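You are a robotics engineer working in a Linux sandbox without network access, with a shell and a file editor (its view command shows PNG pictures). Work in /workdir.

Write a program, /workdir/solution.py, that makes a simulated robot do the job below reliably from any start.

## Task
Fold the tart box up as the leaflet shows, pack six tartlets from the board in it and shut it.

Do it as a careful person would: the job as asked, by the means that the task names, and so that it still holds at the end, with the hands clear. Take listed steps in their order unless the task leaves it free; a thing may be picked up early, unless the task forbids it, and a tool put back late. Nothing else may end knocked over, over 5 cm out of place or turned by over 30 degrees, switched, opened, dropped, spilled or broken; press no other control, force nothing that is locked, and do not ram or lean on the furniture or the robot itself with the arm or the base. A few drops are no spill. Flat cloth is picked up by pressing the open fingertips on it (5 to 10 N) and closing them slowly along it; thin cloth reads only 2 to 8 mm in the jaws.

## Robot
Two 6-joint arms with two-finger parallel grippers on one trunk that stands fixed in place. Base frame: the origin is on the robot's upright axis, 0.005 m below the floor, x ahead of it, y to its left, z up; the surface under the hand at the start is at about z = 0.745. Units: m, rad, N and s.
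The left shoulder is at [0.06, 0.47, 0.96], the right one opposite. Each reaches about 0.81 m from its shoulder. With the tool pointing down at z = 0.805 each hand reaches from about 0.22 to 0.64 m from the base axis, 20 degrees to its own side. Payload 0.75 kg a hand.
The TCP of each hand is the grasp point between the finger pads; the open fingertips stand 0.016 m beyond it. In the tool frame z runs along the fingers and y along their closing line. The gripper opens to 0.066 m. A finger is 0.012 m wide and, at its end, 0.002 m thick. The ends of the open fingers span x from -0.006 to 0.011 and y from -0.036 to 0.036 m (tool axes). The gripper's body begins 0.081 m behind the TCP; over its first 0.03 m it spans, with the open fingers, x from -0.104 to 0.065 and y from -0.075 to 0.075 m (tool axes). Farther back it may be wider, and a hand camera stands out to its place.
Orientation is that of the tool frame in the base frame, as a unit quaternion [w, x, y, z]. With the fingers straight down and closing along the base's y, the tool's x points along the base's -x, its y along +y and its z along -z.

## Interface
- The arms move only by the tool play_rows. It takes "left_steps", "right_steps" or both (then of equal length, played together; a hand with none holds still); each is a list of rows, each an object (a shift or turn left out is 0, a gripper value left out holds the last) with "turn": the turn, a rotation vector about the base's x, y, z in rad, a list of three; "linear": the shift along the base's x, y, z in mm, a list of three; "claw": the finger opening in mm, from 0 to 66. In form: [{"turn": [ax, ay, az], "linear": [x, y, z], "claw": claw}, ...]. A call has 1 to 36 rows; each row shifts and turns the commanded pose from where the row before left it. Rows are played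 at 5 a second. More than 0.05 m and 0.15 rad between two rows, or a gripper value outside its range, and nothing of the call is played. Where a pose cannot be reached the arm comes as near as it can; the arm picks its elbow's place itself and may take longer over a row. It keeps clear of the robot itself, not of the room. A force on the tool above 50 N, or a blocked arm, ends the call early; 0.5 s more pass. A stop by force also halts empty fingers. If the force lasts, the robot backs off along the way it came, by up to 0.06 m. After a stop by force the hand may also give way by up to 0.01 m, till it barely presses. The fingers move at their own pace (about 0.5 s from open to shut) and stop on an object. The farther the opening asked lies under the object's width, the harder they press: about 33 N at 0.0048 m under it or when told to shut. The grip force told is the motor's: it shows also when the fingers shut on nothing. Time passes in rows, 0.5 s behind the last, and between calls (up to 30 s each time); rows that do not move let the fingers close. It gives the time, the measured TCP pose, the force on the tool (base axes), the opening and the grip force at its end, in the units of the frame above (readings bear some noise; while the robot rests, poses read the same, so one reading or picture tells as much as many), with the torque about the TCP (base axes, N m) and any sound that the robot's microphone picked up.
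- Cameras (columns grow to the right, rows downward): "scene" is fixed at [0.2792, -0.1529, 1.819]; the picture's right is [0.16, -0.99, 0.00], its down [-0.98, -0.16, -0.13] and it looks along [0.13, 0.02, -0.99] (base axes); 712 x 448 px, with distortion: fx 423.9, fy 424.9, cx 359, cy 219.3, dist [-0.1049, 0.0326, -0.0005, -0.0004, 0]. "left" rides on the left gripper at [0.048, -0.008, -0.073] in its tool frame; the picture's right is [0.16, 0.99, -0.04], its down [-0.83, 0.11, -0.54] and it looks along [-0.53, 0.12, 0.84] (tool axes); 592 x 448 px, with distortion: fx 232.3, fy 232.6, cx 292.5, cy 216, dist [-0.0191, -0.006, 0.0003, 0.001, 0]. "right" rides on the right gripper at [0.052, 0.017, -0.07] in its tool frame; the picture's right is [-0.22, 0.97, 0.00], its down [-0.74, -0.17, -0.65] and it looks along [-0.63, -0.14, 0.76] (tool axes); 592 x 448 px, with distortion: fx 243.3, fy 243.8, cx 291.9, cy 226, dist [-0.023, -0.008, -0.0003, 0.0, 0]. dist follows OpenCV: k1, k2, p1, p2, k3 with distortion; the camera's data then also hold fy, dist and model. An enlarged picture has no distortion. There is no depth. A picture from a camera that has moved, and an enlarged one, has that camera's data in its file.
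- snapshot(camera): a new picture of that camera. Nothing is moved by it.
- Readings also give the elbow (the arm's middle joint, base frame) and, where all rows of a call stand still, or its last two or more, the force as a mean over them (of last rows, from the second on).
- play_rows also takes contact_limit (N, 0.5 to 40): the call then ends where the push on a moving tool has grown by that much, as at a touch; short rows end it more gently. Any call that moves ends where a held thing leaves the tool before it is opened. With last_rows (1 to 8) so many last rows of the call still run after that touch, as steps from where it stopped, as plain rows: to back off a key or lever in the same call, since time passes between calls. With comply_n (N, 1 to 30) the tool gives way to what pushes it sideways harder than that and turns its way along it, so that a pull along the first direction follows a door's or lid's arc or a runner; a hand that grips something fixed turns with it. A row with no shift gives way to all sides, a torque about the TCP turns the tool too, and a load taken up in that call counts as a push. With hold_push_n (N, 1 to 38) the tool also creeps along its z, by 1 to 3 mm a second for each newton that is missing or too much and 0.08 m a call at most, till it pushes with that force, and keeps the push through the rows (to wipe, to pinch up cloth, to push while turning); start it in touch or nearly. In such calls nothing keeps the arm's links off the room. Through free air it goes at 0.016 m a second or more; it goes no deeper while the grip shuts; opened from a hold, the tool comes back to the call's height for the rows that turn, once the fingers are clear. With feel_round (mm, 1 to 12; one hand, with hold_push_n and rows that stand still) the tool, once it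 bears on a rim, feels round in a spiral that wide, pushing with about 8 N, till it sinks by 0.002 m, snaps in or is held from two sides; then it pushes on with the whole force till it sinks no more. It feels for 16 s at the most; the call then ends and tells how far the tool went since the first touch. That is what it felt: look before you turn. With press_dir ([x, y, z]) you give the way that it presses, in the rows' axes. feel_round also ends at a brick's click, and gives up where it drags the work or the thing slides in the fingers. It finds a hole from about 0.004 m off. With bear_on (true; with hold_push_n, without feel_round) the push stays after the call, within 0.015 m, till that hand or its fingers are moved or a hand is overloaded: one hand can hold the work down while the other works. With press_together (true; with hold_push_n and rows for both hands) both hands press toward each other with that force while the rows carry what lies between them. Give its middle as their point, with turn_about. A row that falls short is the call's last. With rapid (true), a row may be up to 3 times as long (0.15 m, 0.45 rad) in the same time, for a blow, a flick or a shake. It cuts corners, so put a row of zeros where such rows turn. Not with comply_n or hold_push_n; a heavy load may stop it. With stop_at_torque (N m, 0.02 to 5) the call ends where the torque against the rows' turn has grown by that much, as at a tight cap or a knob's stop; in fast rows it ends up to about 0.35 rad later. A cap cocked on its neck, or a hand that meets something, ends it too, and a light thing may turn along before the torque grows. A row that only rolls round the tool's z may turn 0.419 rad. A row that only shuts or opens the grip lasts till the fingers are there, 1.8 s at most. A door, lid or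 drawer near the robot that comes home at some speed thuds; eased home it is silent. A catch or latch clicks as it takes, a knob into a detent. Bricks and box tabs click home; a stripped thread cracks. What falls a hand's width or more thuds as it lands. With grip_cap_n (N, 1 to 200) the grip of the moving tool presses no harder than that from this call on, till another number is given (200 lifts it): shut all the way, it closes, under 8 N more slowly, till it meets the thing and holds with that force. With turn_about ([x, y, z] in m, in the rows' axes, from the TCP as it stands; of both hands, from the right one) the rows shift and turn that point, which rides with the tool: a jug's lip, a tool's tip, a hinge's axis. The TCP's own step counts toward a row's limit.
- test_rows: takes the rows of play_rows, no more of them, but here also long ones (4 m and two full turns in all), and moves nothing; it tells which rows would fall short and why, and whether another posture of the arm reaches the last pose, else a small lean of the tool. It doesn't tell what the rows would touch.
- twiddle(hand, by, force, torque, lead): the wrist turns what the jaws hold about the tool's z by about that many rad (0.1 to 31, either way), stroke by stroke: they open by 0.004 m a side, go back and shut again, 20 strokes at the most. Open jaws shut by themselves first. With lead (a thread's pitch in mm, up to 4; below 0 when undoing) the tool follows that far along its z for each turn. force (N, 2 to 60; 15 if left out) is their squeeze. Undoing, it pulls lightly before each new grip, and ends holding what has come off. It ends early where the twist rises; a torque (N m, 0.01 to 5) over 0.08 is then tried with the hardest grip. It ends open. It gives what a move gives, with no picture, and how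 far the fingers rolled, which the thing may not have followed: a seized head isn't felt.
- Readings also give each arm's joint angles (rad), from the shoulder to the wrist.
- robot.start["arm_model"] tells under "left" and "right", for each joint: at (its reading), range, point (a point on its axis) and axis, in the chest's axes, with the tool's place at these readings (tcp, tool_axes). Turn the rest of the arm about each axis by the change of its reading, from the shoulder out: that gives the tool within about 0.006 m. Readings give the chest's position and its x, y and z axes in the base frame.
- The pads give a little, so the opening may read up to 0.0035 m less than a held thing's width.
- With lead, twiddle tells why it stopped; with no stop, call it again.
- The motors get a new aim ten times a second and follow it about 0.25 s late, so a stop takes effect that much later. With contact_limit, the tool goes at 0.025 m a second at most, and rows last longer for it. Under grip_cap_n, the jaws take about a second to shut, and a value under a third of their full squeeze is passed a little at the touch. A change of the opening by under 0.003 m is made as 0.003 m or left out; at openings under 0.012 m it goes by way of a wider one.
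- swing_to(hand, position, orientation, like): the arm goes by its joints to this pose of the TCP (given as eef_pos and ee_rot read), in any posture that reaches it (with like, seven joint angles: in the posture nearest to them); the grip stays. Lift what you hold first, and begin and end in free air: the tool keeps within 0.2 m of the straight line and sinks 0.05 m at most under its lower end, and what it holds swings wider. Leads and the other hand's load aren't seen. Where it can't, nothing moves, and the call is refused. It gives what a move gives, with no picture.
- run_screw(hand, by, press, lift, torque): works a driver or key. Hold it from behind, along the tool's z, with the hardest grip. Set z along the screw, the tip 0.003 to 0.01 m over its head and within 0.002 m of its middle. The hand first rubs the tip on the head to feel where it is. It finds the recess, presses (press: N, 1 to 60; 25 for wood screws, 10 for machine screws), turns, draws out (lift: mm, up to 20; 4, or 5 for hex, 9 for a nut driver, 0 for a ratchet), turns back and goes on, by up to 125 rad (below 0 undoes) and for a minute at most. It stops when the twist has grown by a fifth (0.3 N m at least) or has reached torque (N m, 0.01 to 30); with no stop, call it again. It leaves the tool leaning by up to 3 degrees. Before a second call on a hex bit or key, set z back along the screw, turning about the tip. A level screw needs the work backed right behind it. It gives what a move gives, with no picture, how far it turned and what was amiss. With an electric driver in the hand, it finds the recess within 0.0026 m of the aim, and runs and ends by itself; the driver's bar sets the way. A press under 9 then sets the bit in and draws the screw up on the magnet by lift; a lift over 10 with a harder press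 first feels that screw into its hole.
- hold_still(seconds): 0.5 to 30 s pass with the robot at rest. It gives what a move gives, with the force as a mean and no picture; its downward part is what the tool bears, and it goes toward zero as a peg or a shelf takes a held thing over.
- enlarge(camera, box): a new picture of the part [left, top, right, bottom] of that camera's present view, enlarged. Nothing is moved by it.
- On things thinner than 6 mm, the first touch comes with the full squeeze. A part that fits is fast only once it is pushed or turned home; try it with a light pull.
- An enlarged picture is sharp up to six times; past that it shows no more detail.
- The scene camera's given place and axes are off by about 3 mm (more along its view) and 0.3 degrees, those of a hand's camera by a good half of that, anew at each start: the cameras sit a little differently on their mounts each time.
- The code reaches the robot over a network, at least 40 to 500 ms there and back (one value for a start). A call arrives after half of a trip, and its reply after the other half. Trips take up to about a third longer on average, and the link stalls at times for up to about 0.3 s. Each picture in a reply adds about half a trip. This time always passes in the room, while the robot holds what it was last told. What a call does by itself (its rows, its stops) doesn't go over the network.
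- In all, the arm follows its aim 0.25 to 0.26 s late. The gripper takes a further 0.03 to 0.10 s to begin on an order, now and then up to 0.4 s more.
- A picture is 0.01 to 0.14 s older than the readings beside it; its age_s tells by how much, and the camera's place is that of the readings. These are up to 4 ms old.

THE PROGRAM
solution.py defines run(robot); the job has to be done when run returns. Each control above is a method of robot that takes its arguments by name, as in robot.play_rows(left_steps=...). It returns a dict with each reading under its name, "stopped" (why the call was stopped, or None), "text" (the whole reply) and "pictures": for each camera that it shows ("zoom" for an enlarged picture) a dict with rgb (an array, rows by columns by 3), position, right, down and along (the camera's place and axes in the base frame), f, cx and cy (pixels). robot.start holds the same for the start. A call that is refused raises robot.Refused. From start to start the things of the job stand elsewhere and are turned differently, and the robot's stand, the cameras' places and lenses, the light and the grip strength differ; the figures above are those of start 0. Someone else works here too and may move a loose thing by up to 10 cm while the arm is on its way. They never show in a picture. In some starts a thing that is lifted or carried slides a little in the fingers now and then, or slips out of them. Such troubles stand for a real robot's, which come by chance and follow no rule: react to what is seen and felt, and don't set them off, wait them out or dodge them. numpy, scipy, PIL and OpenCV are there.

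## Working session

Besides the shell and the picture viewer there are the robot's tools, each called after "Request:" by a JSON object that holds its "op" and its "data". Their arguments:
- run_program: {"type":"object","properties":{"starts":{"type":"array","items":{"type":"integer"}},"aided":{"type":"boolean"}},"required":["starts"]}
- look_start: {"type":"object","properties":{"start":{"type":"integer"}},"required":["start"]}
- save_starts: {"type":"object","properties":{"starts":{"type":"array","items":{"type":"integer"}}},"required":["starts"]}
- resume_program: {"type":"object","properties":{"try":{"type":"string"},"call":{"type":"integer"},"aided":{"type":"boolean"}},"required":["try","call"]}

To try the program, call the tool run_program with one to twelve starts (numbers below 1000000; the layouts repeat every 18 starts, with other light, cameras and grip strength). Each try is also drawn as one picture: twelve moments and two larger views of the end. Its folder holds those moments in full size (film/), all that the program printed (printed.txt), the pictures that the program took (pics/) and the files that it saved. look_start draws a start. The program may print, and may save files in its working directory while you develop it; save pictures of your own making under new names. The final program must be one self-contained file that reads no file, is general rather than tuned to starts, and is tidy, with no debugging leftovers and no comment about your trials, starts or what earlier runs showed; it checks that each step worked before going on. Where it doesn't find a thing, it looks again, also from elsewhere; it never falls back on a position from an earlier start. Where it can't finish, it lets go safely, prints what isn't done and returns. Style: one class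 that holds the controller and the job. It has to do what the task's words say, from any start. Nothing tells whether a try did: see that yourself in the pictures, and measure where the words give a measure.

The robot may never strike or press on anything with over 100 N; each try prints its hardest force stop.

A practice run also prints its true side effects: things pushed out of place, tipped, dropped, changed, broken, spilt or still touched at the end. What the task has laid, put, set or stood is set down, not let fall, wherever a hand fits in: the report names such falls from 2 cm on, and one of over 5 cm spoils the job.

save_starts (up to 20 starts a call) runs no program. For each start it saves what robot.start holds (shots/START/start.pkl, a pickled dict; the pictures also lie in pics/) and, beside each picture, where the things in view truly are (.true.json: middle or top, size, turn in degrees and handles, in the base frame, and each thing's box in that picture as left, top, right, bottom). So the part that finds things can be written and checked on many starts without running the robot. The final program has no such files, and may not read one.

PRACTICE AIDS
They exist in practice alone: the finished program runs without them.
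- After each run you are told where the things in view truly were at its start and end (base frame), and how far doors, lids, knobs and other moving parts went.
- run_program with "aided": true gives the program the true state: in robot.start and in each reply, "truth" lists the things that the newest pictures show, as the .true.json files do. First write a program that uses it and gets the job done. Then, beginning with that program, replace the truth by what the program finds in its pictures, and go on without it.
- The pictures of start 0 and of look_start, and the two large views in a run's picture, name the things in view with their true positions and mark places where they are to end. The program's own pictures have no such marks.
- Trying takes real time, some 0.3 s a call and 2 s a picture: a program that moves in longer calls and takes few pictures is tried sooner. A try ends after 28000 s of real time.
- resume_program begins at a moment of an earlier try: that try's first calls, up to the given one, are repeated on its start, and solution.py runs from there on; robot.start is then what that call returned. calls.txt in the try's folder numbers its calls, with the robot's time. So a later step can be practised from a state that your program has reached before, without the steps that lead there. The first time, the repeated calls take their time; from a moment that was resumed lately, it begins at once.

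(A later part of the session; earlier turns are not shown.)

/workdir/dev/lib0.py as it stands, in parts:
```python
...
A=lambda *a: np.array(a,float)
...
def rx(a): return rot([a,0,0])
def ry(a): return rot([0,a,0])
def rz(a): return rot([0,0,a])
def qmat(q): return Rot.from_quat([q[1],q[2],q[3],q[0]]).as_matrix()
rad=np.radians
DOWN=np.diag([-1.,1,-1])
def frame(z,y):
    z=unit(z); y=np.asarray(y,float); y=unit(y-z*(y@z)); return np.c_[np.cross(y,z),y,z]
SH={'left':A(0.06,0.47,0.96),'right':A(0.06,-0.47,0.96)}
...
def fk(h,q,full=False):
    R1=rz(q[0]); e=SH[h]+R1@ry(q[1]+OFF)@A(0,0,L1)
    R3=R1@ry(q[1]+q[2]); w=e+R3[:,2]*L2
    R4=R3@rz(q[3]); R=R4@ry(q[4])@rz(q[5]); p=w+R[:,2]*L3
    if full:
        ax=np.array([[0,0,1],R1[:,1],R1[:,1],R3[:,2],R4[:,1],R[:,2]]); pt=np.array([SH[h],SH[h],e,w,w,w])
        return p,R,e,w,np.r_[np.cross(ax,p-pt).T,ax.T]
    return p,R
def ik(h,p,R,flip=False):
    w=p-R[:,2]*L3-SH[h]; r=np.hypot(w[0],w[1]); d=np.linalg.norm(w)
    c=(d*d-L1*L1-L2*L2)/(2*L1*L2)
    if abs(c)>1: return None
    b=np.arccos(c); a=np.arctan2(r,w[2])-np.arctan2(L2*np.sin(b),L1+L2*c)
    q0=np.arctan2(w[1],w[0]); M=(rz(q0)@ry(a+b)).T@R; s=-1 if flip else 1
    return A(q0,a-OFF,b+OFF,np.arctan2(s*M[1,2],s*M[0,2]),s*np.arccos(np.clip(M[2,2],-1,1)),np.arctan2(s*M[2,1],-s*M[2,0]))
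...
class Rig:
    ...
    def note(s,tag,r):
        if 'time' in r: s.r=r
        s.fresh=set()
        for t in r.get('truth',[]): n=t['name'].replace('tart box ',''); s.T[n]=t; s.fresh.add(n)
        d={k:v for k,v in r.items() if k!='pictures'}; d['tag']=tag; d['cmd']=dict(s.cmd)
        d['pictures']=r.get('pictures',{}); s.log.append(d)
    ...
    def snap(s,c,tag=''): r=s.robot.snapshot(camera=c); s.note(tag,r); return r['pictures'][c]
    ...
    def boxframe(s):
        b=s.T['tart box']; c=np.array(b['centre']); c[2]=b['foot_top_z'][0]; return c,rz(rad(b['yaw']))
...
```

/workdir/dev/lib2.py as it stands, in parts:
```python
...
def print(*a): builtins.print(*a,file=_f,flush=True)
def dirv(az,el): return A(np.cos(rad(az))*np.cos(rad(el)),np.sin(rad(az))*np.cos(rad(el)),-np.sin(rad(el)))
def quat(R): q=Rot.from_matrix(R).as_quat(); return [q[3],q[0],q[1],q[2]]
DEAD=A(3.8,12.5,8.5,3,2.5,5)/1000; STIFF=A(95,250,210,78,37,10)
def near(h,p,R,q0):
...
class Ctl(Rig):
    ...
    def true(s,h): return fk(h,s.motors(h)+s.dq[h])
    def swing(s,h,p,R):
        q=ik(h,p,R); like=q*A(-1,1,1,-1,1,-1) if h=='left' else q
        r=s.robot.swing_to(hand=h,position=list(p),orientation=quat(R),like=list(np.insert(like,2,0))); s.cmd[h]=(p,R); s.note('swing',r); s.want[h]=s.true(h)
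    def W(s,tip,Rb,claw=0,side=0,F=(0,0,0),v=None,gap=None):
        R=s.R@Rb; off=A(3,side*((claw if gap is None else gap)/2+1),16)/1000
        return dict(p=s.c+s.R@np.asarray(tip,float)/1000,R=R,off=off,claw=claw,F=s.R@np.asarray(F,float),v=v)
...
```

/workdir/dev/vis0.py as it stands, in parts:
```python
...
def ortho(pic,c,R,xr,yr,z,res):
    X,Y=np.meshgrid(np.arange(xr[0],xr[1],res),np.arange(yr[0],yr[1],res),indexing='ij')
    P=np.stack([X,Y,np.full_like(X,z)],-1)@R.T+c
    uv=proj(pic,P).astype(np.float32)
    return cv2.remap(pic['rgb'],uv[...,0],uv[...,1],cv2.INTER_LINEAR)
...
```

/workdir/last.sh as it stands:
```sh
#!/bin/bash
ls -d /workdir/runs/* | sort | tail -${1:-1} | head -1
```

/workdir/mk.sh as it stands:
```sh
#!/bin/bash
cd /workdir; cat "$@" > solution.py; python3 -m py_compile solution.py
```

```bash
cd /workdir && cat > /tmp/k2.py <<'EOF'
import sys
exec(open('dev/lib0.py').read())
log=pickle.load(open('runs/018_start12/log.pkl','rb')); h='left'
for i,d in enumerate(log):
    if 'time' not in d or i<2: continue
    q=ik(h,np.array(d[h+'_eef_pos']),qmat(d[h+'_ee_rot'])); qc=ik(h,*d['cmd'][h])
    p,R,e,w,J=fk(h,q,True)
    print(i,d['tag'],((q-qc)*1000).round(0),(J.T@np.r_[d[h+'_contact_force'],d[h+'_torque']]).round(2),((p-d['cmd'][h][0])*1000).round(0))
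EOF
python3 /tmp/k2.py
```

```text
2 swing [-0.  7.  4. -1. -2. -8.] [ 0.01 -0.86 -0.87 -0.03 -0.27 -0.02] [-2.  1. -5.]
3 over [-1.  0. 16. -1. -7.  1.] [-0.08 -1.5  -1.03 -0.13 -0.2  -0.05] [-4.  1. -4.]
4 press [  3. -36.  -6.  -4.   4.   6.] [ -0.26 -11.02  -4.    -0.62   1.48   0.09] [ 8. -3. 20.]
5 pinch [  7. -17. -11.  -5.  -5.  10.] [ 0.56 -8.58 -5.42 -0.16 -0.67  0.12] [ 9. -1. 11.]
6 roll10 [  5. -14. -19.  -0.  -6.   6.] [ 0.2  -8.99 -6.27 -0.03 -1.27  0.16] [11. -3. 12.]
7 roll20 [-10. -16.  -5.  -6.  -0.   1.] [-1.29 -8.   -3.53 -0.23  0.08  0.04] [ 1. -8.  9.]
8 back [-4.  5. 20. -2. -3. -6.] [-0.01  0.32  2.21  0.04  1.46 -0.05] [-8.  1. -8.]
9 up [ 3. 35. 21. -1. -6. -1.] [-0.14  1.43  0.71  0.03 -0.08  0.07] [ -8.   5. -24.]
10 over [ 1.  3.  1. -2.  6.  8.] [ 0.04 -0.52 -0.29  0.08 -0.    0.08] [-1.  2. -1.]
11 press [ -6. -29. -11.   4.  -2.   2.] [-0.52 -9.46 -5.37  0.32 -0.61  0.03] [  5. -10.  13.]
12 pinch [-12. -27.  -4.  13.   1. -13.] [-0.42 -8.15 -2.55  0.26  0.63 -0.01] [ 2. -7. 11.]
13 roll10 [ -8. -27.   1.   5.   6.   0.] [-0.19 -7.9  -1.6   0.26  1.2  -0.05] [ 0. -4. 10.]
14 roll20 [ -7. -25.  -1.   0.  18.  -2.] [-0.72 -8.66 -1.74 -0.2   1.92 -0.05] [-2. -3. 10.]
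15 roll30 [ 10. -16.  -1.  -2.   2.   1.] [ 0.09 -6.22 -2.37 -0.4   0.92  0.05] [5. 0. 7.]
16 back [  6.  29.   1. -11.  -2.  13.] [ 0.46  0.81 -1.04  0.18 -0.83  0.06] [ -3.   5. -12.]
17 press [ -4. -30. -10.   1.   5.  -3.] [-0.58 -9.05 -4.52 -0.01 -0.22 -0.12] [ 5. -8. 13.]
18 pinch [ -8. -26.  -3.  -1.  18.  -4.] [-0.73 -9.14 -2.92  0.04  0.99 -0.05] [-1. -4. 10.]
20 roll6 [ -7. -31.   8.   2.   7.  -1.] [ -0.4  -10.4   -2.05   0.24   1.74  -0.05] [-1. -2. 10.]
21 roll12 [ -8. -30.   7.   6.  16.  -8.] [-0.75 -8.59  0.17  0.12  2.79 -0.03] [-3. -2. 11.]
22 roll18 [ -7. -32.  12.  -1.  17.  -2.] [-0.99 -9.37  0.29 -0.13  3.48 -0.05] [-4. -1. 11.]
23 roll24 [ -9. -30.  11.  -4.  32.   1.] [-1.44 -8.53  0.73 -0.29  3.9   0.12] [-8. -1. 12.]
24 roll30 [-19. -35.  21.  -4.  32.  -2.] [-1.33 -9.17  1.61 -0.21  5.11  0.1 ] [-13.  -2.  13.]
25 roll36 [-28. -32.  26. -13.  44.   2.] [-2.51 -8.78  2.76 -0.67  6.32  0.01] [-19.  -4.  13.]
26 roll42 [-38. -33.  29. -11.  59.  -4.] [-3.11 -9.45  4.28 -0.64  8.06 -0.09] [-25.  -6.  16.]
27 roll48 [-38. -37.  34. -16.  57.  -2.] [ -3.39 -10.32   3.85  -1.08   8.67  -0.02] [-24.  -7.  18.]
28 roll48 [-35. -28.  24. -19.  71.  -3.] [-3.67 -9.32  3.54 -1.12  7.97  0.03] [-24.  -7.  18.]
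30 back [ 249.  194. -243. -467.  452.  528.] [ 0.01  0.28  0.72  0.18  0.29 -0.02] [14.  8. -3.]
```

```bash
cd /workdir && sed -i 's/STIFF=A(95,250,210,78,37,10)/STIFF=A(90,235,220,70,130,25)/' dev/lib2.py
cat > dev/e5.py <<'EOF'
Z=A(0,0,1)
def exp(g):
    g.dq['left']=rad(A(-1.04,.17,-.14,3.71,2.56,-.24)); g.R=rz(rad(17.34))
    g.swing('right',A(.35,-.4,.95),DOWN)
    gp=lambda: g.r['left_finger_gap']*1000
    mv=lambda t,w,**k: g.mv(t,left=w,free=False,**k)
    for sx,name in ((1,'right side'),(-1,'left side')):
        o=A(96.5*sx,0,0); u=A(sx,0,0); s=sx; L=47.2
        def P(a,z,psi,gap,claw=None,F=0,v=None,push=0):
            c,n=np.cos(rad(psi)),np.sin(rad(psi))
            return g.W(o-u*a+Z*z,frame(n*u-c*Z,s*(c*u+n*Z)),gap if claw is None else claw,-s,-F*Z-push*u,v,gap)
        def press(a,psi,F):
            g.c=g.boxframe()[0]+A(-7.5,2.8,-.4)/1000
            g.mv('over',left=[P(a,9,psi,66)],quiet=True)
            mv('press',[P(a,3.2,psi,66,v=.005),P(a,3.2,psi,66,F=F/3),P(a,3.2,psi,66,F=F/1.5),P(a,3.2,psi,66,F=F)])
        def geo(a,th,hB):
            e=A(a+L*np.cos(rad(th)),L*np.sin(rad(th))-2.7); gap=np.sqrt(e@e-hB*hB)
            return np.degrees(np.arctan2(e[1],e[0])-np.arctan2(hB,gap)),gap-1
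        def release(a,psi):
            g0=gp(); n=int((66-g0)/8)+1
            mv('rel',[P(a,3.2,psi,g0+1,min(g0+5,66),F=12)]*2+[P(a,6,psi,x) for x in np.linspace(min(g0+5,66),66,n+1)]+[P(a,9,0,66)])
        a=16; w=P(a,70,-2,66)
        if sx==1: g.swing('left',w['p']-w['R']@w['off'],w['R'])
        g.mv('over',left=[w],quiet=True)
        for k in range(3):
            th0=g.T[name]['now'] if name in g.T else 0
            if th0>24: break
            a=16 if th0<5 else 18; F=30
            press(a,-1.7,F)
            hB=max(L*np.sin(rad(th0))-.7,0)
            mv('pinch',[P(a,3.2,-1.7,geo(a,th0,hB)[1],0,F=F,push=3)]*7,grip_cap_n=24 if th0<5 else 14)
            for ths in ((np.arange(2,21,3),np.arange(20,36,3),np.arange(35,51,3),np.arange(50,66,3)) if th0<5 else (np.arange(th0,40,3),np.arange(40,71,3))):
                mv('roll',[P(a,3.2,*geo(a,th,hB),0,F=F,push=6) for th in ths])
                psi,gap=geo(a,ths[-1],hB)
                if gp()<gap-10: break
            release(a,psi)
        th0=g.T[name]['now']
        if th0<20: return
        a=21; F=16; press(a,0,F); hB=L*np.sin(rad(th0))-2.7
        mv('pinch',[P(a,3.2,0,geo(a,th0,hB)[1],0,F=F)]*7,grip_cap_n=10)
        mv('roll',[P(a,3.2,*geo(a,th,hB),geo(a,th,hB)[1]-5,F=F) for th in np.arange(th0,81,4)])
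        for gap in (40,32,24,16,10): mv('shut',[P(a,3.2,35,x,gap,F=F) for x in np.linspace(gp(),gap,5)],grip_cap_n=20)
        g.snap('left')
        release(a,35)
        if g.T[name]['now']<60: return
        a=44; press(a,0,F)
        mv('roll',[P(a,3.2,p,x,F=F) for p,x in zip(np.linspace(0,35,10),np.linspace(62,45,10))])
        for gap in (36,28,20,12,5,0): mv('shut',[P(a,3.2,35,x,gap,F=F) for x in np.linspace(gp(),gap,5)],grip_cap_n=20)
        g.snap('left')
        release(a,35)
        mv('up',[P(a,90,0,66)])
EOF
./mk.sh dev/lib0.py dev/lib2.py dev/e5.py
```

```text
(no output)
```

Request:
{"op": "run_program", "data": {"starts": [12], "aided": true}}

```text
start 12: the program ran to its end; ended at 53 s after 26 calls; force stops 0; side effects: none; picture: runs/020_start12/film.png
truly, at the start (base frame, m): tart box middle [0.401, 0.203, 0.748], turned 17.0 degrees; tartlet middle [0.444, -0.282, 0.769], turned -179.0 degrees; tart box inside top [0.4, 0.205, 0.75], turned 17.0 degrees; tartlet middle [0.501, -0.198, 0.769], turned -59.0 degrees; tartlet middle [0.411, -0.204, 0.769], turned -67.0 degrees; tartlet middle [0.58, -0.148, 0.769], turned 57.0 degrees; tartlet middle [0.498, -0.091, 0.769], turned -15.0 degrees; tartlet middle [0.424, -0.144, 0.769], turned 8.0 degrees; tart box left front ear middle [0.319, 0.06, 0.748], turned to -0.0 degrees (shut 90.0, open 0.0); board middle [0.479, -0.18, 0.753], turned -45.0 degrees; tart box left side middle [0.286, 0.168, 0.748], turned to 0.0 degrees (shut 90.0, open 0.0); tart box front wall middle [0.433, 0.098, 0.748], turned to -0.0 degrees (shut 90.0, open 0.0); tart box wall top middle [0.441, 0.072, 0.748], turned to -0.0 degrees (shut 90.0, open 0.0); tart box inner wall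 middle [0.449, 0.047, 0.748], turned to 0.0 degrees (shut 90.0, open 0.0); tart box left back ear middle [0.254, 0.272, 0.748], turned to 0.0 degrees (shut 90.0, open 0.0); tart box right front ear middle [0.549, 0.131, 0.748], turned to -0.0 degrees (shut 90.0, open 0.0)
truly, at the end (base frame, m): tart box middle [0.361, 0.196, 0.748], turned 17.0 degrees; tartlet middle [0.444, -0.282, 0.769], turned -179.0 degrees; tart box inside top [0.36, 0.198, 0.75], turned 17.0 degrees; tartlet middle [0.501, -0.198, 0.769], turned -59.0 degrees; tartlet middle [0.411, -0.204, 0.769], turned -67.0 degrees; tartlet middle [0.58, -0.148, 0.769], turned 57.0 degrees; tartlet middle [0.498, -0.091, 0.769], turned -15.0 degrees; tartlet middle [0.424, -0.144, 0.769], turned 8.0 degrees; tart box right side middle [0.472, 0.23, 0.76], turned to 30.9 degrees (shut 90.0, open 0.0); tart box right front ear middle [0.505, 0.123, 0.76], turned to -0.0 degrees (shut 90.0, open 0.0); tart box right back ear middle [0.44, 0.335, 0.76], turned to 0.0 degrees (shut 90.0, open 0.0); tart box front wall middle [0.393, 0.091, 0.748], turned to 0.1 degrees (shut 90.0, open 0.0); tart box back wall middle [0.328, 0.302, 0.748], turned to -0.0 degrees (shut 90.0, open 0.0); tart box wall top middle [0.401, 0.065, 0.748], turned to -0.0 degrees (shut 90.0, open 0.0); tart box inner wall middle [0.408, 0.04, 0.748], turned to -0.0 degrees (shut 90.0, open 0.0); tart box right lid wing middle [0.402, 0.437, 0.748], turned to 0.1 degrees (shut 90.0, open 0.0)
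truly, parts that move: tart box left front ear turns from 90 (shut) to 0 (open) degrees: -0 at the start, -0 to -0 on the way, -0 at the end; tart box left side turns from 90 (shut) to 0 (open) degrees: 0 at the start, 0 to 0 on the way, 0 at the end; tart box front wall turns from 90 (shut) to 0 (open) degrees: -0 at the start, -0 to 0.2 on the way, 0.1 at the end; tart box wall top turns from 90 (shut) to 0 (open) degrees: -0 at the start, -0 to -0 on the way, -0 at the end; tart box inner wall turns from 90 (shut) to 0 (open) degrees: 0 at the start, 0 to 0 on the way, -0 at the end; tart box left back ear turns from 90 (shut) to 0 (open) degrees: 0 at the start, 0 to 0 on the way, 0 at the end; tart box right front ear turns from 90 (shut) to 0 (open) degrees: -0 at the start, -0 to -0 on the way, -0 at the end; tart box right side turns from 90 (shut) to 0 (open) degrees: 0 at the start, 0 to 60 on the way, 30.9 at the end
```

```bash
cd /workdir && cat $(./last.sh)/out.txt
```

```text
5 press: L(80.2 0.5 2.0) B(148.1 0.7 -0.3) F(5.3 -2.3 33.2) g65.9/0 box[ 6 -5  1] y17 t0 
6 pinch: L(80.0 0.5 2.1) B(143.8 0.8 -0.1) F(9.0 -4.6 25.9) g61.8/20 
7 roll: L(80.1 0.2 2.4) B(141.2 0.6 15.5) F(11.0 -5.2 25.9) g60.5/19 rs=19.3
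8 roll: L(85.5 0.2 2.6) B(87.4 0.2 3.3) F(-2.0 1.4 20.2) g0.0/25 box[ 4 -4  1] y17 t0 rs=7.8
9 rel: L(82.8 -0.3 9.8) B(150.4 -0.4 10.5) F(-6.0 4.5 2.3) g65.6/0 box[ 3 -5  1] y17 t0 rs=7.8
11 press: L(79.6 -1.7 2.2) B(146.8 -1.5 -0.2) F(-0.2 1.5 31.2) g65.3/0 box[ 6 -5  1] y17 t0 rs=7.8
12 pinch: L(79.3 -1.9 2.1) B(143.7 -1.7 -0.3) F(8.9 -4.6 31.5) g62.4/12 rs=8.1
13 roll: L(79.2 -2.0 2.6) B(136.9 -1.8 22.9) F(11.8 -6.8 22.4) g59.2/12 rs=37.7
14 roll: L(84.3 0.9 3.3) B(116.4 0.5 35.1) F(12.5 -5.6 24.1) g43.2/13 box[-5 -1  1] y17 t0 rs=55.1
15 rel: L(81.6 -1.6 9.6) B(149.5 -1.7 10.3) F(-5.7 4.7 1.9) g65.9/0 box[-12  -2   1] y17 t0 rs=27.8
17 press: L(76.2 -1.3 2.7) B(143.8 -1.3 2.7) F(3.3 -3.1 17.4) g65.6/0 box[ 6 -6  1] y17 t0 rs=27.8
18 pinch: L(81.3 -0.1 2.8) B(130.0 0.3 2.7) F(2.5 -1.2 11.2) g46.7/5 box[ 4 -5  1] y17 t0 rs=39.2
19 roll: L(78.7 3.6 3.2) B(116.3 4.2 28.8) F(4.5 -2.7 13.2) g43.5/0 box[-7 -2  1] y17 t0 rs=57.1
20 shut: L(80.4 4.5 3.3) B(115.8 4.7 28.1) F(4.6 -1.6 16.2) g41.3/3 box[-9 -1  1] y17 t0 rs=55.6
21 shut: L(81.5 4.4 4.9) B(115.0 4.6 28.6) F(5.1 -2.0 19.5) g39.0/18 rs=56.7
22 shut: L(82.1 4.3 5.8) B(114.3 4.5 29.2) F(5.0 -1.5 23.7) g37.8/18 rs=58
23 shut: L(82.7 4.1 7.0) B(113.5 4.3 29.5) F(5.8 -0.9 29.5) g36.2/18 rs=59
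24 shut: L(82.8 3.9 7.6) B(112.9 4.2 30.0) F(7.0 -2.1 28.8) g35.5/19 rs=60
26 rel: L(77.8 -1.4 12.4) B(145.7 -0.8 12.8) F(-6.6 5.1 1.8) g65.9/0 box[-13  -2   1] y17 t0 rs=30.9
```

```bash
cd /workdir && cat > dev/e6.py <<'EOF'
Z=A(0,0,1)
def exp(g):
    g.dq['left']=rad(A(-1.04,.17,-.14,3.71,2.56,-.24)); g.dq['right']*=0; g.R=rz(rad(17.34)); g.c=g.boxframe()[0]+A(-7.5,2.8,-.4)/1000
    W=g.W; gp=lambda: g.r['left_finger_gap']*1000
    mv=lambda t,w,**k: g.mv(t,left=w,free=False,**k)
    R=rz(rad(-35))@DOWN; t=R[:,1]; p=A(0,110,0)
    w=W(p+70*Z,R,66); g.swing('left',w['p']-w['R']@w['off'],w['R'])
    g.mv('over',left=[W(p+10*Z,R,66)])
    for F in (12,28):
        mv('press',[W(p+3*Z,R,66,v=.005),W(p+3*Z,R,66,F=-F*Z/2),W(p+3*Z,R,66,F=-F*Z)])
        for c in (58,50,42,54,66): mv('claw%d'%c,[W(p+3*Z,R,c,F=-F*Z)]*3)
        for x in (20,40,0,-20,-40,0): mv('drag%d'%x,[W(p+3*Z+t*x,R,66,F=-F*Z,v=.005)])
        mv('up',[W(p+10*Z,R,66)])
    g.c=g.boxframe()[0]+A(-7.5,2.8,-.4)/1000
    Rr=frame(dirv(42,50),dirv(132,0)); q=A(0,-120,0); w=W(q+70*Z,Rr,66); g.swing('right',w['p']-w['R']@w['off'],w['R'])
    g.mv('hold',right=[W(q+15*Z,Rr,66),W(q,Rr,66,v=.004),W(q,Rr,66,F=-12*Z),W(q,Rr,66,F=-25*Z)],free=False)
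    p=A(0,250,0); R=rz(rad(-10))@DOWN; t=A(0,1,0)
    g.mv('over',left=[W(p+10*Z,R,30)])
    F=12
    mv('press',[W(p+3*Z,R,30,v=.005),W(p+3*Z,R,30,F=-F*Z/2),W(p+3*Z,R,30,F=-F*Z)])
    for x in (-20,-40,-60,-20,0,20): mv('slide%d'%x,[W(p+3*Z+t*x,R,30,F=-F*Z,v=.005)])
    mv('up',[W(p+20*Z,R,30)])
    for x in (-20,-40,-20,0): mv('air%d'%x,[W(p+20*Z+t*x,R,30,v=.005)])
EOF
./mk.sh dev/lib0.py dev/lib2.py dev/e6.py
```

```text
(no output)
```

Request:
{"op": "run_program", "data": {"starts": [12], "aided": true}}

```text
start 12: the program ran to its end; ended at 44 s after 25 calls; force stops 1, the hardest at 50 N; side effects: none; picture: runs/021_start12/film.png
truly, at the start (base frame, m): tart box middle [0.401, 0.203, 0.748], turned 17.0 degrees; tartlet middle [0.444, -0.282, 0.769], turned -179.0 degrees; tart box inside top [0.4, 0.205, 0.75], turned 17.0 degrees; tartlet middle [0.501, -0.198, 0.769], turned -59.0 degrees; tartlet middle [0.411, -0.204, 0.769], turned -67.0 degrees; tartlet middle [0.58, -0.148, 0.769], turned 57.0 degrees; tartlet middle [0.498, -0.091, 0.769], turned -15.0 degrees; tartlet middle [0.424, -0.144, 0.769], turned 8.0 degrees; tart box left front ear middle [0.319, 0.06, 0.748], turned to -0.0 degrees (shut 90.0, open 0.0); board middle [0.479, -0.18, 0.753], turned -45.0 degrees; tart box left side middle [0.286, 0.168, 0.748], turned to 0.0 degrees (shut 90.0, open 0.0); tart box front wall middle [0.433, 0.098, 0.748], turned to -0.0 degrees (shut 90.0, open 0.0); tart box wall top middle [0.441, 0.072, 0.748], turned to -0.0 degrees (shut 90.0, open 0.0); tart box inner wall middle [0.449, 0.047, 0.748], turned to 0.0 degrees (shut 90.0, open 0.0); tart box left back ear middle [0.254, 0.272, 0.748], turned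 to 0.0 degrees (shut 90.0, open 0.0); tart box right front ear middle [0.549, 0.131, 0.748], turned to -0.0 degrees (shut 90.0, open 0.0)
truly, at the end (base frame, m): tart box middle [0.402, 0.19, 0.748], turned 17.0 degrees; tartlet middle [0.444, -0.282, 0.769], turned -179.0 degrees; tart box inside top [0.402, 0.191, 0.75], turned 17.0 degrees; tartlet middle [0.501, -0.198, 0.769], turned -59.0 degrees; tartlet middle [0.411, -0.204, 0.769], turned -67.0 degrees; tartlet middle [0.58, -0.148, 0.769], turned 57.0 degrees; tartlet middle [0.498, -0.091, 0.769], turned -15.0 degrees; tartlet middle [0.424, -0.144, 0.769], turned 8.0 degrees; tart box back wall middle [0.369, 0.295, 0.748], turned to -0.0 degrees (shut 90.0, open 0.0); tart box lid middle [0.338, 0.395, 0.748], turned to 0.0 degrees (shut 90.0, open 0.0); tart box right back ear middle [0.484, 0.33, 0.748], turned to 0.1 degrees (shut 90.0, open 0.0); tart box right lid wing middle [0.442, 0.431, 0.748], turned to 0.1 degrees (shut 90.0, open 0.0); tart box left back ear middle [0.255, 0.259, 0.748], turned to 0.1 degrees (shut 90.0, open 0.0); tart box left lid wing middle [0.232, 0.365, 0.748], turned to 0.1 degrees (shut 90.0, open 0.0); tart box right side middle [0.517, 0.226, 0.748], turned to 0.0 degrees (shut 90.0, open 0.0); tart box lid flap middle [0.308, 0.491, 0.748], turned to 0.0 degrees (shut 90.0, open 0.0)
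truly, parts that move: tart box left front ear turns from 90 (shut) to 0 (open) degrees: -0 at the start, -0 to -0 on the way, -0 at the end; tart box left side turns from 90 (shut) to 0 (open) degrees: 0 at the start, 0 to 0.1 on the way, 0.1 at the end; tart box front wall turns from 90 (shut) to 0 (open) degrees: -0 at the start, -0 to -0 on the way, -0 at the end; tart box wall top turns from 90 (shut) to 0 (open) degrees: -0 at the start, -0 to -0 on the way, -0 at the end; tart box inner wall turns from 90 (shut) to 0 (open) degrees: 0 at the start, 0 to 0 on the way, 0 at the end; tart box left back ear turns from 90 (shut) to 0 (open) degrees: 0 at the start, 0 to 0.1 on the way, 0.1 at the end; tart box right front ear turns from 90 (shut) to 0 (open) degrees: -0 at the start, -0 to -0 on the way, -0 at the end; tart box back wall turns from 90 (shut) to 0 (open) degrees: -0 at the start, -0 to -0 on the way, -0 at the end
```

```bash
cd /workdir && cat $(./last.sh)/out.txt
```

```text
2 over: L(-1.3 110.5 9.2) F(0.6 -1.3 1.8) g65.9/0 box[ 6 -5  1] y17 t0 
3 press: L(1.1 109.4 2.9) F(-2.5 2.7 22.0) g65.6/0 
4 claw58: L(1.5 109.5 2.7) F(-3.0 2.0 20.1) g58.9/4 
5 claw50: L(1.6 109.1 2.8) F(-3.0 2.3 20.3) g50.6/2 
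6 claw42: L(1.3 108.9 2.7) F(-3.9 2.6 18.8) g43.2/5 
7 claw54: L(-0.2 106.1 2.6) F(-2.8 -0.8 20.6) g54.1/0 box[ 7 -4  1] y17 t0 
8 claw66: L(-1.9 103.9 2.8) F(-5.1 -1.6 18.8) g65.3/0 box[ 8 -4  1] y17 t0 
9 drag20: L(5.2 118.8 3.1) F(-1.0 -7.5 6.7) g65.3/0 box[9 0 1] y17 t0 
10 drag40: L(16.4 133.4 2.9) F(-2.4 -7.8 8.2) g65.0/0 box[12  4  1] y17 t0 
11 drag0: L(12.1 124.6 3.1) F(1.5 12.6 20.0) g64.3/0 box[10 -3  1] y17 t0 
12 drag-20: L(2.6 104.8 3.3) F(4.5 9.8 18.7) g64.6/0 box[  4 -18   1] y17 t0 
13 drag-40: L(-7.4 88.7 3.0) F(2.9 12.7 19.5) g64.3/0 box[  3 -20   1] y17 t0 
14 drag0: L(-4.2 103.2 3.1) F(-0.8 -7.4 4.4) g65.3/0 box[  3 -18   1] y17 t0 
15 up: L(1.3 111.4 9.2) F(1.2 -1.8 -3.0) g65.9/0 
16 press: L(1.2 109.9 2.3) F(0.3 1.3 31.1) g65.9/0 
17 claw58: L(0.6 109.7 2.2) F(0.4 0.7 32.8) g61.1/10 
18 claw50: L(0.2 109.8 2.2) F(0.3 2.1 34.5) g54.1/15 
19 claw42: L(-0.7 108.7 2.5) F(-1.5 1.0 33.6) g43.8/5 box[  4 -17   1] y17 t0 
20 claw54: L(1.7 112.1 2.3) F(-0.4 4.6 32.4) g53.4/0 box[  3 -18   1] y17 t0 
21 claw66: L(4.1 116.4 2.3) F(0.9 6.9 36.1) g64.6/0 
22 drag20: L(3.8 118.3 2.5) F(-1.6 -10.0 16.6) g64.6/0 
23 drag40: L(9.6 128.8 2.6) F(-5.8 -11.7 20.2) g64.3/0 box[  4 -17   1] y17 t0 
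24 drag0: L(7.6 127.5 2.6) F(-1.9 18.8 40.4) g64.0/0 
  !! ['stopped in row 4 (left hand): the force on the tool passed its limit at 50 N (the readings are from after the stop); the commanded pose is now the measured one']
25 drag-20: L(6.9 127.3 3.8) F(1.4 -0.0 1.4) g65.9/0 box[  3 -18   1] y17 t0 
ABORT
```

```bash
cd /workdir && cat > dev/e6.py <<'EOF'
Z=A(0,0,1)
def exp(g):
    g.dq['left']=rad(A(-1.04,.17,-.14,3.71,2.56,-.24)); g.dq['right']*=0; g.R=rz(rad(17.34)); g.c=g.boxframe()[0]+A(-7.5,2.8,-.4)/1000
    W=g.W; gp=lambda: g.r['left_finger_gap']*1000
    mv=lambda t,w,**k: g.mv(t,left=w,free=False,**k)
    R0=rz(rad(-45))@DOWN; t=R0[:,1]; p=A(0,75,0); F=8
    w=W(p+70*Z,R0,66); g.swing('left',w['p']-w['R']@w['off'],w['R'])
    for a,b,c in ((0,0,50),(10,0,50),(25,0,50),(40,0,50),(-10,0,50),(-25,0,50),(-38,0,50),(0,0,0),(0,20,0)):
        R=R0@ry(rad(a))@rx(rad(b)); print(a,b,c,'x down' if R[2,0]<0 else '')
        g.mv('over',left=[W(p+12*Z,R,c)],quiet=True)
        mv('press',[W(p+3*Z,R,c,v=.005),W(p+3*Z,R,c,F=-F*Z)])
        for x in (40,-10): mv('drag%d'%x,[W(p+3*Z+t*x,R,c,F=-F*Z,v=.006)])
        mv('up',[W(p+12*Z-t*5,R,c)],quiet=True)
EOF
./mk.sh dev/lib0.py dev/lib2.py dev/e6.py
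```

```text
(no output)
```

Request:
{"op": "run_program", "data": {"starts": [12], "aided": true}}

```text
start 12: the program ran to its end; ended at 44 s after 28 calls; force stops 0; side effects: none; picture: runs/022_start12/film.png
truly, at the start (base frame, m): tart box middle [0.401, 0.203, 0.748], turned 17.0 degrees; tartlet middle [0.444, -0.282, 0.769], turned -179.0 degrees; tart box inside top [0.4, 0.205, 0.75], turned 17.0 degrees; tartlet middle [0.501, -0.198, 0.769], turned -59.0 degrees; tartlet middle [0.411, -0.204, 0.769], turned -67.0 degrees; tartlet middle [0.58, -0.148, 0.769], turned 57.0 degrees; tartlet middle [0.498, -0.091, 0.769], turned -15.0 degrees; tartlet middle [0.424, -0.144, 0.769], turned 8.0 degrees; tart box left front ear middle [0.319, 0.06, 0.748], turned to -0.0 degrees (shut 90.0, open 0.0); board middle [0.479, -0.18, 0.753], turned -45.0 degrees; tart box left side middle [0.286, 0.168, 0.748], turned to 0.0 degrees (shut 90.0, open 0.0); tart box front wall middle [0.433, 0.098, 0.748], turned to -0.0 degrees (shut 90.0, open 0.0); tart box wall top middle [0.441, 0.072, 0.748], turned to -0.0 degrees (shut 90.0, open 0.0); tart box inner wall middle [0.449, 0.047, 0.748], turned to 0.0 degrees (shut 90.0, open 0.0); tart box left back ear middle [0.254, 0.272, 0.748], turned to 0.0 degrees (shut 90.0, open 0.0); tart box right front ear middle [0.549, 0.131, 0.748], turned to -0.0 degrees (shut 90.0, open 0.0)
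truly, at the end (base frame, m): tart box middle [0.402, 0.2, 0.748], turned 17.0 degrees; tartlet middle [0.444, -0.282, 0.769], turned -179.0 degrees; tart box inside top [0.401, 0.202, 0.75], turned 17.0 degrees; tartlet middle [0.501, -0.198, 0.769], turned -59.0 degrees; tartlet middle [0.411, -0.204, 0.769], turned -67.0 degrees; tartlet middle [0.58, -0.148, 0.769], turned 57.0 degrees; tartlet middle [0.498, -0.091, 0.769], turned -15.0 degrees; tartlet middle [0.424, -0.144, 0.769], turned 8.0 degrees; tart box back wall middle [0.369, 0.305, 0.748], turned to -0.0 degrees (shut 90.0, open 0.0); tart box left back ear middle [0.255, 0.269, 0.748], turned to 0.0 degrees (shut 90.0, open 0.0); tart box left side middle [0.287, 0.164, 0.748], turned to 0.0 degrees (shut 90.0, open 0.0); tart box lid middle [0.337, 0.405, 0.748], turned to 0.0 degrees (shut 90.0, open 0.0); tart box right back ear middle [0.483, 0.341, 0.748], turned to 0.0 degrees (shut 90.0, open 0.0); tart box right side middle [0.517, 0.236, 0.748], turned to 0.0 degrees (shut 90.0, open 0.0); tart box left lid wing middle [0.231, 0.375, 0.748], turned to 0.0 degrees (shut 90.0, open 0.0); tart box right lid wing middle [0.442, 0.441, 0.748], turned to 0.0 degrees (shut 90.0, open 0.0)
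truly, parts that move: tart box left front ear turns from 90 (shut) to 0 (open) degrees: -0 at the start, -0 to -0 on the way, -0 at the end; tart box left side turns from 90 (shut) to 0 (open) degrees: 0 at the start, 0 to 0 on the way, 0 at the end; tart box front wall turns from 90 (shut) to 0 (open) degrees: -0 at the start, -0 to -0 on the way, 0 at the end; tart box wall top turns from 90 (shut) to 0 (open) degrees: -0 at the start, -0 to -0 on the way, -0 at the end; tart box inner wall turns from 90 (shut) to 0 (open) degrees: 0 at the start, 0 to 0 on the way, 0 at the end; tart box left back ear turns from 90 (shut) to 0 (open) degrees: 0 at the start, 0 to 0 on the way, 0 at the end; tart box right front ear turns from 90 (shut) to 0 (open) degrees: -0 at the start, -0 to -0 on the way, -0 at the end; tart box back wall turns from 90 (shut) to 0 (open) degrees: -0 at the start, -0 to -0 on the way, -0 at the end
```

```bash
cd /workdir && cat $(./last.sh)/out.txt
```

```text
0 0 50 
3 press: L(-0.4 75.1 2.9) F(-0.4 -0.4 16.7) g49.9/0 box[ 6 -5  1] y17 t0 
4 drag40: L(20.4 96.2 3.1) F(-3.9 -4.0 8.1) g49.3/0 box[ 9 -3  1] y17 t0 
5 drag-10: L(5.4 77.4 3.1) F(2.6 10.1 15.6) g48.6/0 box[ 4 -9  1] y17 t0 
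10 0 50 
8 press: L(-1.4 74.8 3.6) F(-0.3 -0.4 14.6) g49.9/0 
9 drag40: L(19.8 95.3 3.9) F(-6.4 -1.6 10.6) g49.3/0 box[ 5 -8  1] y17 t0 
10 drag-10: L(5.7 78.4 4.0) F(2.8 6.4 12.3) g49.0/0 box[ 5 -9  1] y17 t0 
25 0 50 
13 press: L(0.8 75.2 5.0) F(1.9 -2.2 15.5) g49.9/0 
14 drag40: L(15.6 92.0 5.5) F(-8.0 -3.4 14.4) g49.0/0 box[ 5 -8  1] y17 t0 
15 drag-10: L(10.9 83.6 5.5) F(3.1 9.3 17.0) g48.6/0 box[ 5 -9  1] y17 t0 
40 0 50 
18 press: L(0.9 76.3 6.2) F(-3.3 4.1 13.8) g50.2/1 
19 drag40: L(15.1 91.7 6.7) F(-3.9 -6.5 13.1) g49.0/0 box[ 6 -8  1] y17 t0 
20 drag-10: L(8.1 81.1 6.9) F(2.2 8.4 14.6) g49.0/0 
-10 0 50 x down
23 press: L(-0.1 76.2 3.9) F(-0.6 1.3 14.7) g49.6/0 
24 drag40: L(19.1 95.0 3.9) F(-5.7 -3.2 12.7) g49.0/0 box[ 8 -6  1] y17 t0 
25 drag-10: L(5.7 76.6 4.2) F(3.1 7.0 14.1) g49.0/0 box[ 7 -7  1] y17 t0 
-25 0 50 x down
  !! ["left hand out of reach, approached as far as the arm can: row 1 (row 1: the arm can't take that pose from this posture; short by 0.031 m and 0.105 rad)"]
28 press: L(-9.5 77.3 8.1) F(2.7 -2.6 -3.2) g49.9/0 box[ 6 -8  1] y17 t0 
ABORT
```

```bash
cd /workdir
cat > /tmp/lay.py <<'EOF'
import json,glob
exec(open('dev/lib0.py').read()); exec(open('dev/vis0.py').read())
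ims=[]
for n in range(18):
    st=pickle.load(open('shots/%d/start.pkl'%n,'rb')); pic=st['pictures']['scene']
    T=[]
    for f in glob.glob('shots/%d/pics/*.true.json'%n):
        j=json.load(open(f)); T+=j if isinstance(j,list) else j['things']
    b=[t for t in T if t['name']=='tart box'][0]; bd=[t for t in T if t['name']=='board']; lf=[t for t in T if 'leaf' in t['name']]
    print(n,b['centre'],b['yaw'],[(t['centre'][:2],t['yaw']) for t in bd[:1]+lf[:1]])
    im=ortho(pic,np.zeros(3),np.eye(3),(0,.9),(-.55,.85),b['centre'][2],.0036)[::-1,::-1].copy()
    px=lambda x,y:(int((.85-y)/.0036),int((.9-x)/.0036))
    for h in SH:
        for r in(.58,): cv2.circle(im,px(*SH[h][:2]),int(r/.0036),(255,0,0) if h=='left' else (0,0,255),1)
    cv2.circle(im,px(*SH['right'][:2]),int(.73/.0036),(0,200,255),1)
    cv2.line(im,px(.18,-.55),px(.18,.85),(255,255,0),1); cv2.putText(im,str(n),(3,18),0,.7,(255,0,255),2)
    ims.append(im)
cv2.imwrite('/tmp/m.png',np.vstack([np.hstack((ims+ims[:2])[i*4:i*4+4]) for i in range(5)])[...,::-1])
EOF
rm -f /tmp/m.png; python3 /tmp/lay.py
```

```text
0 [0.489, 0.026, 0.746] 1.0 [([0.438, -0.294], 87.0)]
1 [0.391, 0.235, 0.742] 10.0 [([0.388, -0.228], 83.0)]
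2 [0.428, 0.078, 0.745] -5.0 [([0.453, -0.285], -111.0)]
3 [0.477, 0.078, 0.749] -29.0 [([0.411, -0.25], 87.0)]
4 [0.302, 0.248, 0.744] 10.0 [([0.384, -0.094], -12.0)]
5 [0.286, 0.109, 0.734] -36.0 [([0.358, -0.232], -8.0)]
6 [0.462, 0.301, 0.735] -6.0 [([0.396, -0.104], 142.0)]
7 [0.356, 0.135, 0.743] 5.0 [([0.457, -0.204], -71.0)]
8 [0.432, 0.131, 0.743] -31.0 [([0.354, -0.221], -161.0)]
9 [0.326, 0.29, 0.748] 47.0 [([0.42, -0.068], -177.0)]
10 [0.417, 0.221, 0.74] 24.0 [([0.409, -0.19], -155.0)]
11 [0.281, 0.369, 0.748] 6.0 [([0.432, 0.008], -88.0), ([0.6, 0.385], -87.0)]
12 [0.401, 0.203, 0.748] 17.0 [([0.479, -0.18], -45.0)]
13 [0.41, 0.185, 0.734] 2.0 []
14 [0.361, 0.138, 0.742] -7.0 [([0.323, -0.219], 170.0)]
15 [0.407, 0.137, 0.733] -8.0 []
16 [0.372, 0.431, 0.75] -5.0 [([0.41, -0.069], -65.0)]
17 [0.432, 0.257, 0.732] 14.0 [([0.474, -0.059], -71.0)]
```

View /tmp/m.png

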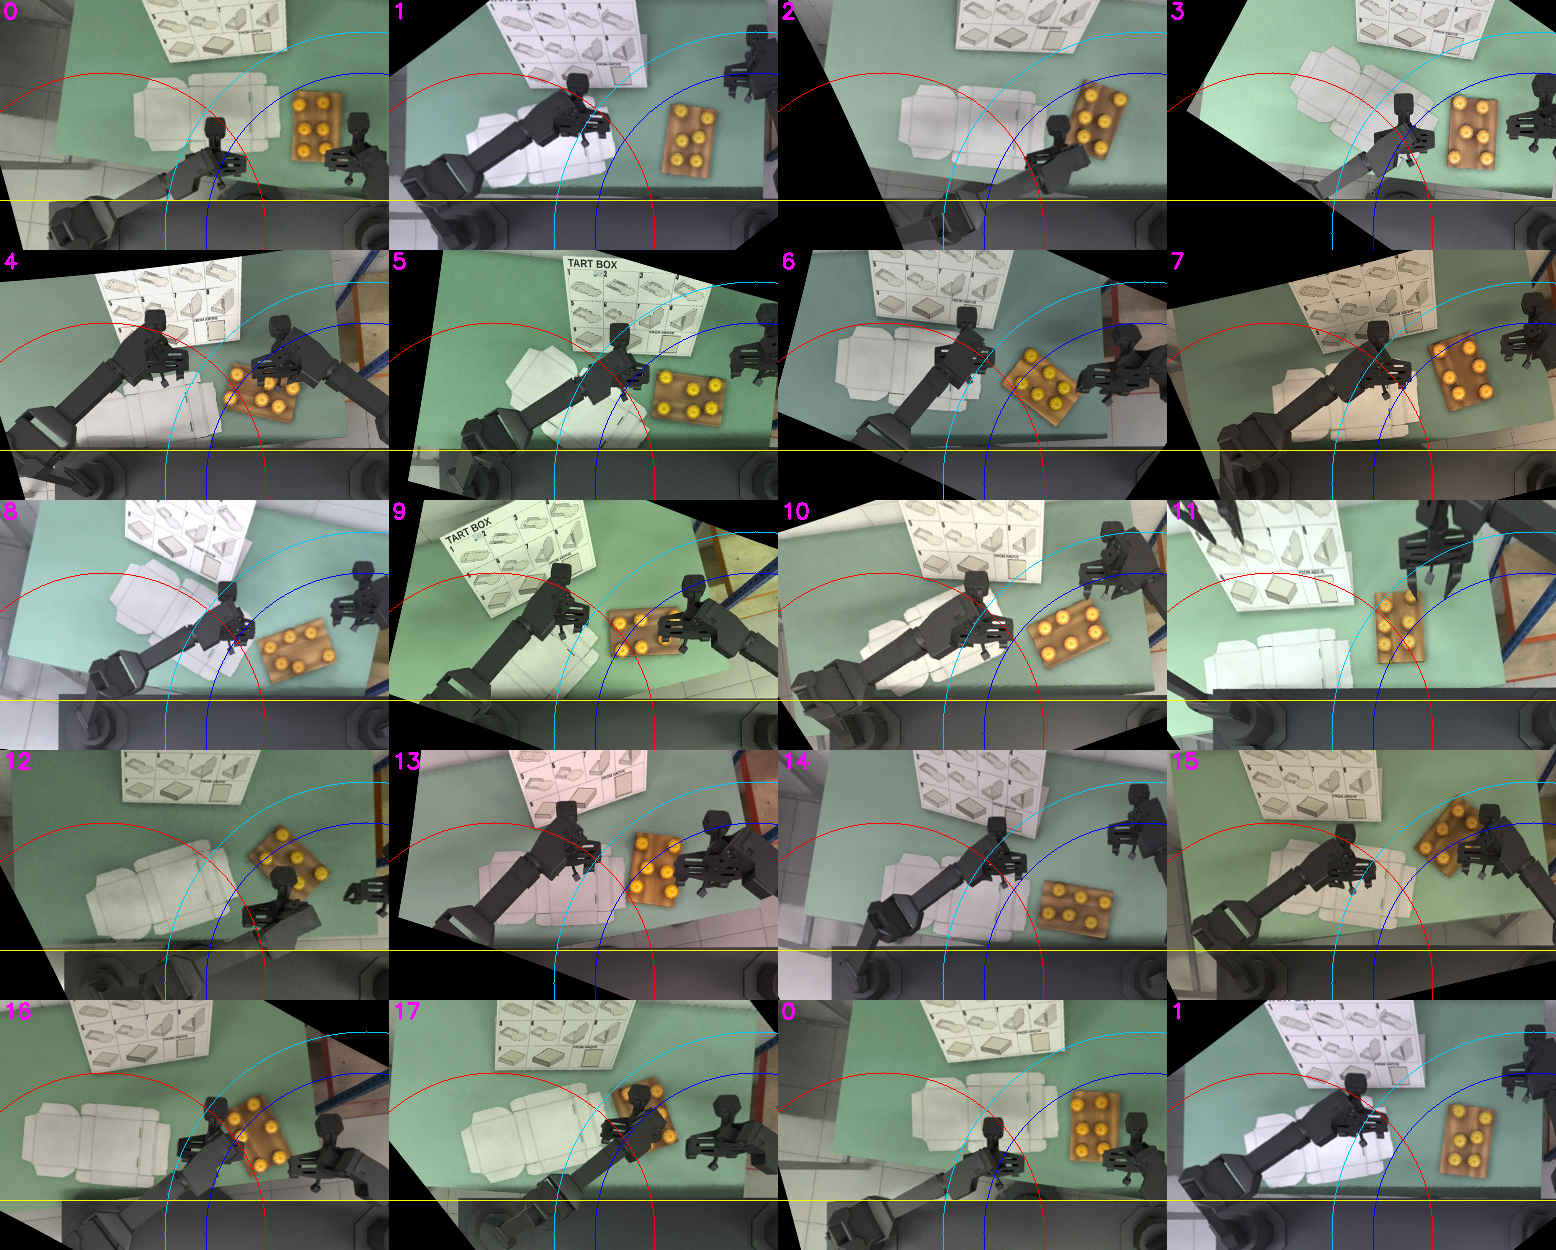

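```bash
cd /workdir
cat > dev/f1.py <<'EOF'
Z=A(0,0,1)
def setup(g):
    g.dq['left']=rad(A(-1.04,.17,-.14,3.71,2.56,-.24)); g.dq['right']*=0; loc(g)
def loc(g):
    b=g.T['tart box']; g.c=A(*b['centre'][:2],.747)+A(-7.5,2.8,-.4)/1000; g.R=rz(rad(b['yaw']+.3))
class Flap:
    def __init__(s,g,name,o,u,L,sg):
        s.g,s.name,s.o,s.u,s.L,s.s=g,name,A(*o),A(*u),L,sg
    def gp(s): return s.g.r['left_finger_gap']*1000
    def ang(s): return sum(s.g.T[n]['now'] if n in s.g.T else 0 for n in s.name.split('+'))
    def mv(s,t,w,**k): s.g.mv(t,left=w,free=False,**k)
    def P(s,a,z,psi,gap,claw=None,F=0,v=None,push=0):
        c,n=np.cos(rad(psi)),np.sin(rad(psi)); u=s.u
        return s.g.W(s.o-u*a+Z*z,frame(n*u-c*Z,s.s*(c*u+n*Z)),gap if claw is None else claw,-s.s,-F*Z-push*u,v,gap)
    def goto(s,z=90):
        loc(s.g); w=s.P(16,z,0,66); s.g.swing('left',w['p']-w['R']@w['off'],w['R']); s.g.mv('over',left=[s.P(16,z-20,0,66)],quiet=True)
    def press(s,a,psi,F):
        P=s.P; loc(s.g)
        s.g.mv('over',left=[P(a,9,psi,66)],quiet=True)
        s.mv('press',[P(a,3.2,psi,66,v=.005)]+[P(a,3.2,psi,66,F=F*k/3) for k in(1,2,3)])
    def stick(s,a,th,hB):
        e=A(a+s.L*np.cos(rad(th)),s.L*np.sin(rad(th))-2.7); gap=np.sqrt(e@e-hB*hB)
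        return np.degrees(np.arctan2(e[1],e[0])-np.arctan2(hB,gap)),gap-1
    def slide(s,a,th,psi):
        t,p=rad(th),rad(psi); r=np.linspace(0,s.L,200)[:,None]
        Q=r*A(np.cos(t),np.sin(t))+1.6*A(np.sin(t),-np.cos(t))+A(a,-2)
        ok=Q@A(-np.sin(p),np.cos(p))>=0
        return max((Q[ok]@A(np.cos(p),np.sin(p))).max()-1,0) if ok.any() else 0
    def release(s,a,psi):
        P=s.P; g0=s.gp(); n=int((66-g0)/8)+1
        s.mv('rel',[P(a,3.2,psi,g0+2,min(g0+5,66),F=14)]*2+[P(a,6,psi,x) for x in np.linspace(min(g0+5,66),66,n+1)]+[P(a,9,0,66)])
    def lift(s,top,cap=10,F=30):
        P=s.P; th0=s.ang(); a=63.5-s.L*np.cos(rad(th0))-2*np.sin(rad(th0)); s.press(a,-1.7,F)
        hB=max(s.L*np.sin(rad(th0))-.7,0)
        s.mv('pinch',[P(a,3.2,-1.7,s.stick(a,th0,hB)[1],0,F=F,push=2)]*7,grip_cap_n=cap)
        way=[s.stick(a,th,hB) for th in np.arange(th0+2,90,3)]; way=[w for w in way if w[0]<top]
        for part in (way[:len(way)//2],way[len(way)//2:]):
            s.mv('roll',[P(a,3.2,*w,0,F=F,push=2+w[0]/7) for w in part]); psi,gap=part[-1]
            if s.gp()<gap-10: break
        s.release(a,psi)
    def bend(s,end,F=28,amax=99,top=40):
        P=s.P; th0=s.ang(); a=min(60-s.L*np.cos(rad(th0)),amax); s.press(a,0,F)
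        way=[(0,66,th0)]
        for th in np.arange(th0,end+.1,.5):
            psi=np.clip((th-65)*.75,0,top); gap=min(s.slide(a,th,psi),way[-1][1])
            if way[-1][1]-gap>=3 or psi-way[-1][0]>4 or th>end-.4: way.append((psi,gap,th))
        for part in np.array_split(way[1:],3):
            s.mv('bend%d'%part[-1][2],[P(a,3.2,p,x,F=F,push=np.interp(th,[30,125,175],[2,7,2])) for p,x,th in part],grip_cap_n=200)
        s.release(a,way[-1][0])
EOF
cat > dev/e5.py <<'EOF'
def exp(g):
    setup(g); g.swing('right',A(.35,-.4,.95),DOWN)
    for sx,name in ((1,'right side'),(-1,'left side')):
        f=Flap(g,name,(96.5*sx,0,0),(sx,0,0),47.2,sx); f.goto()
        for k in range(4):
            if f.ang()>27: break
            f.lift(31)
        else: return
        f.bend(125)
        if f.ang()<50: return
        f.bend(168)
        f.mv('up',[f.P(40,100,0,66)])
EOF
./mk.sh dev/lib0.py dev/lib2.py dev/f1.py dev/e5.py
```

```text
(no output)
```

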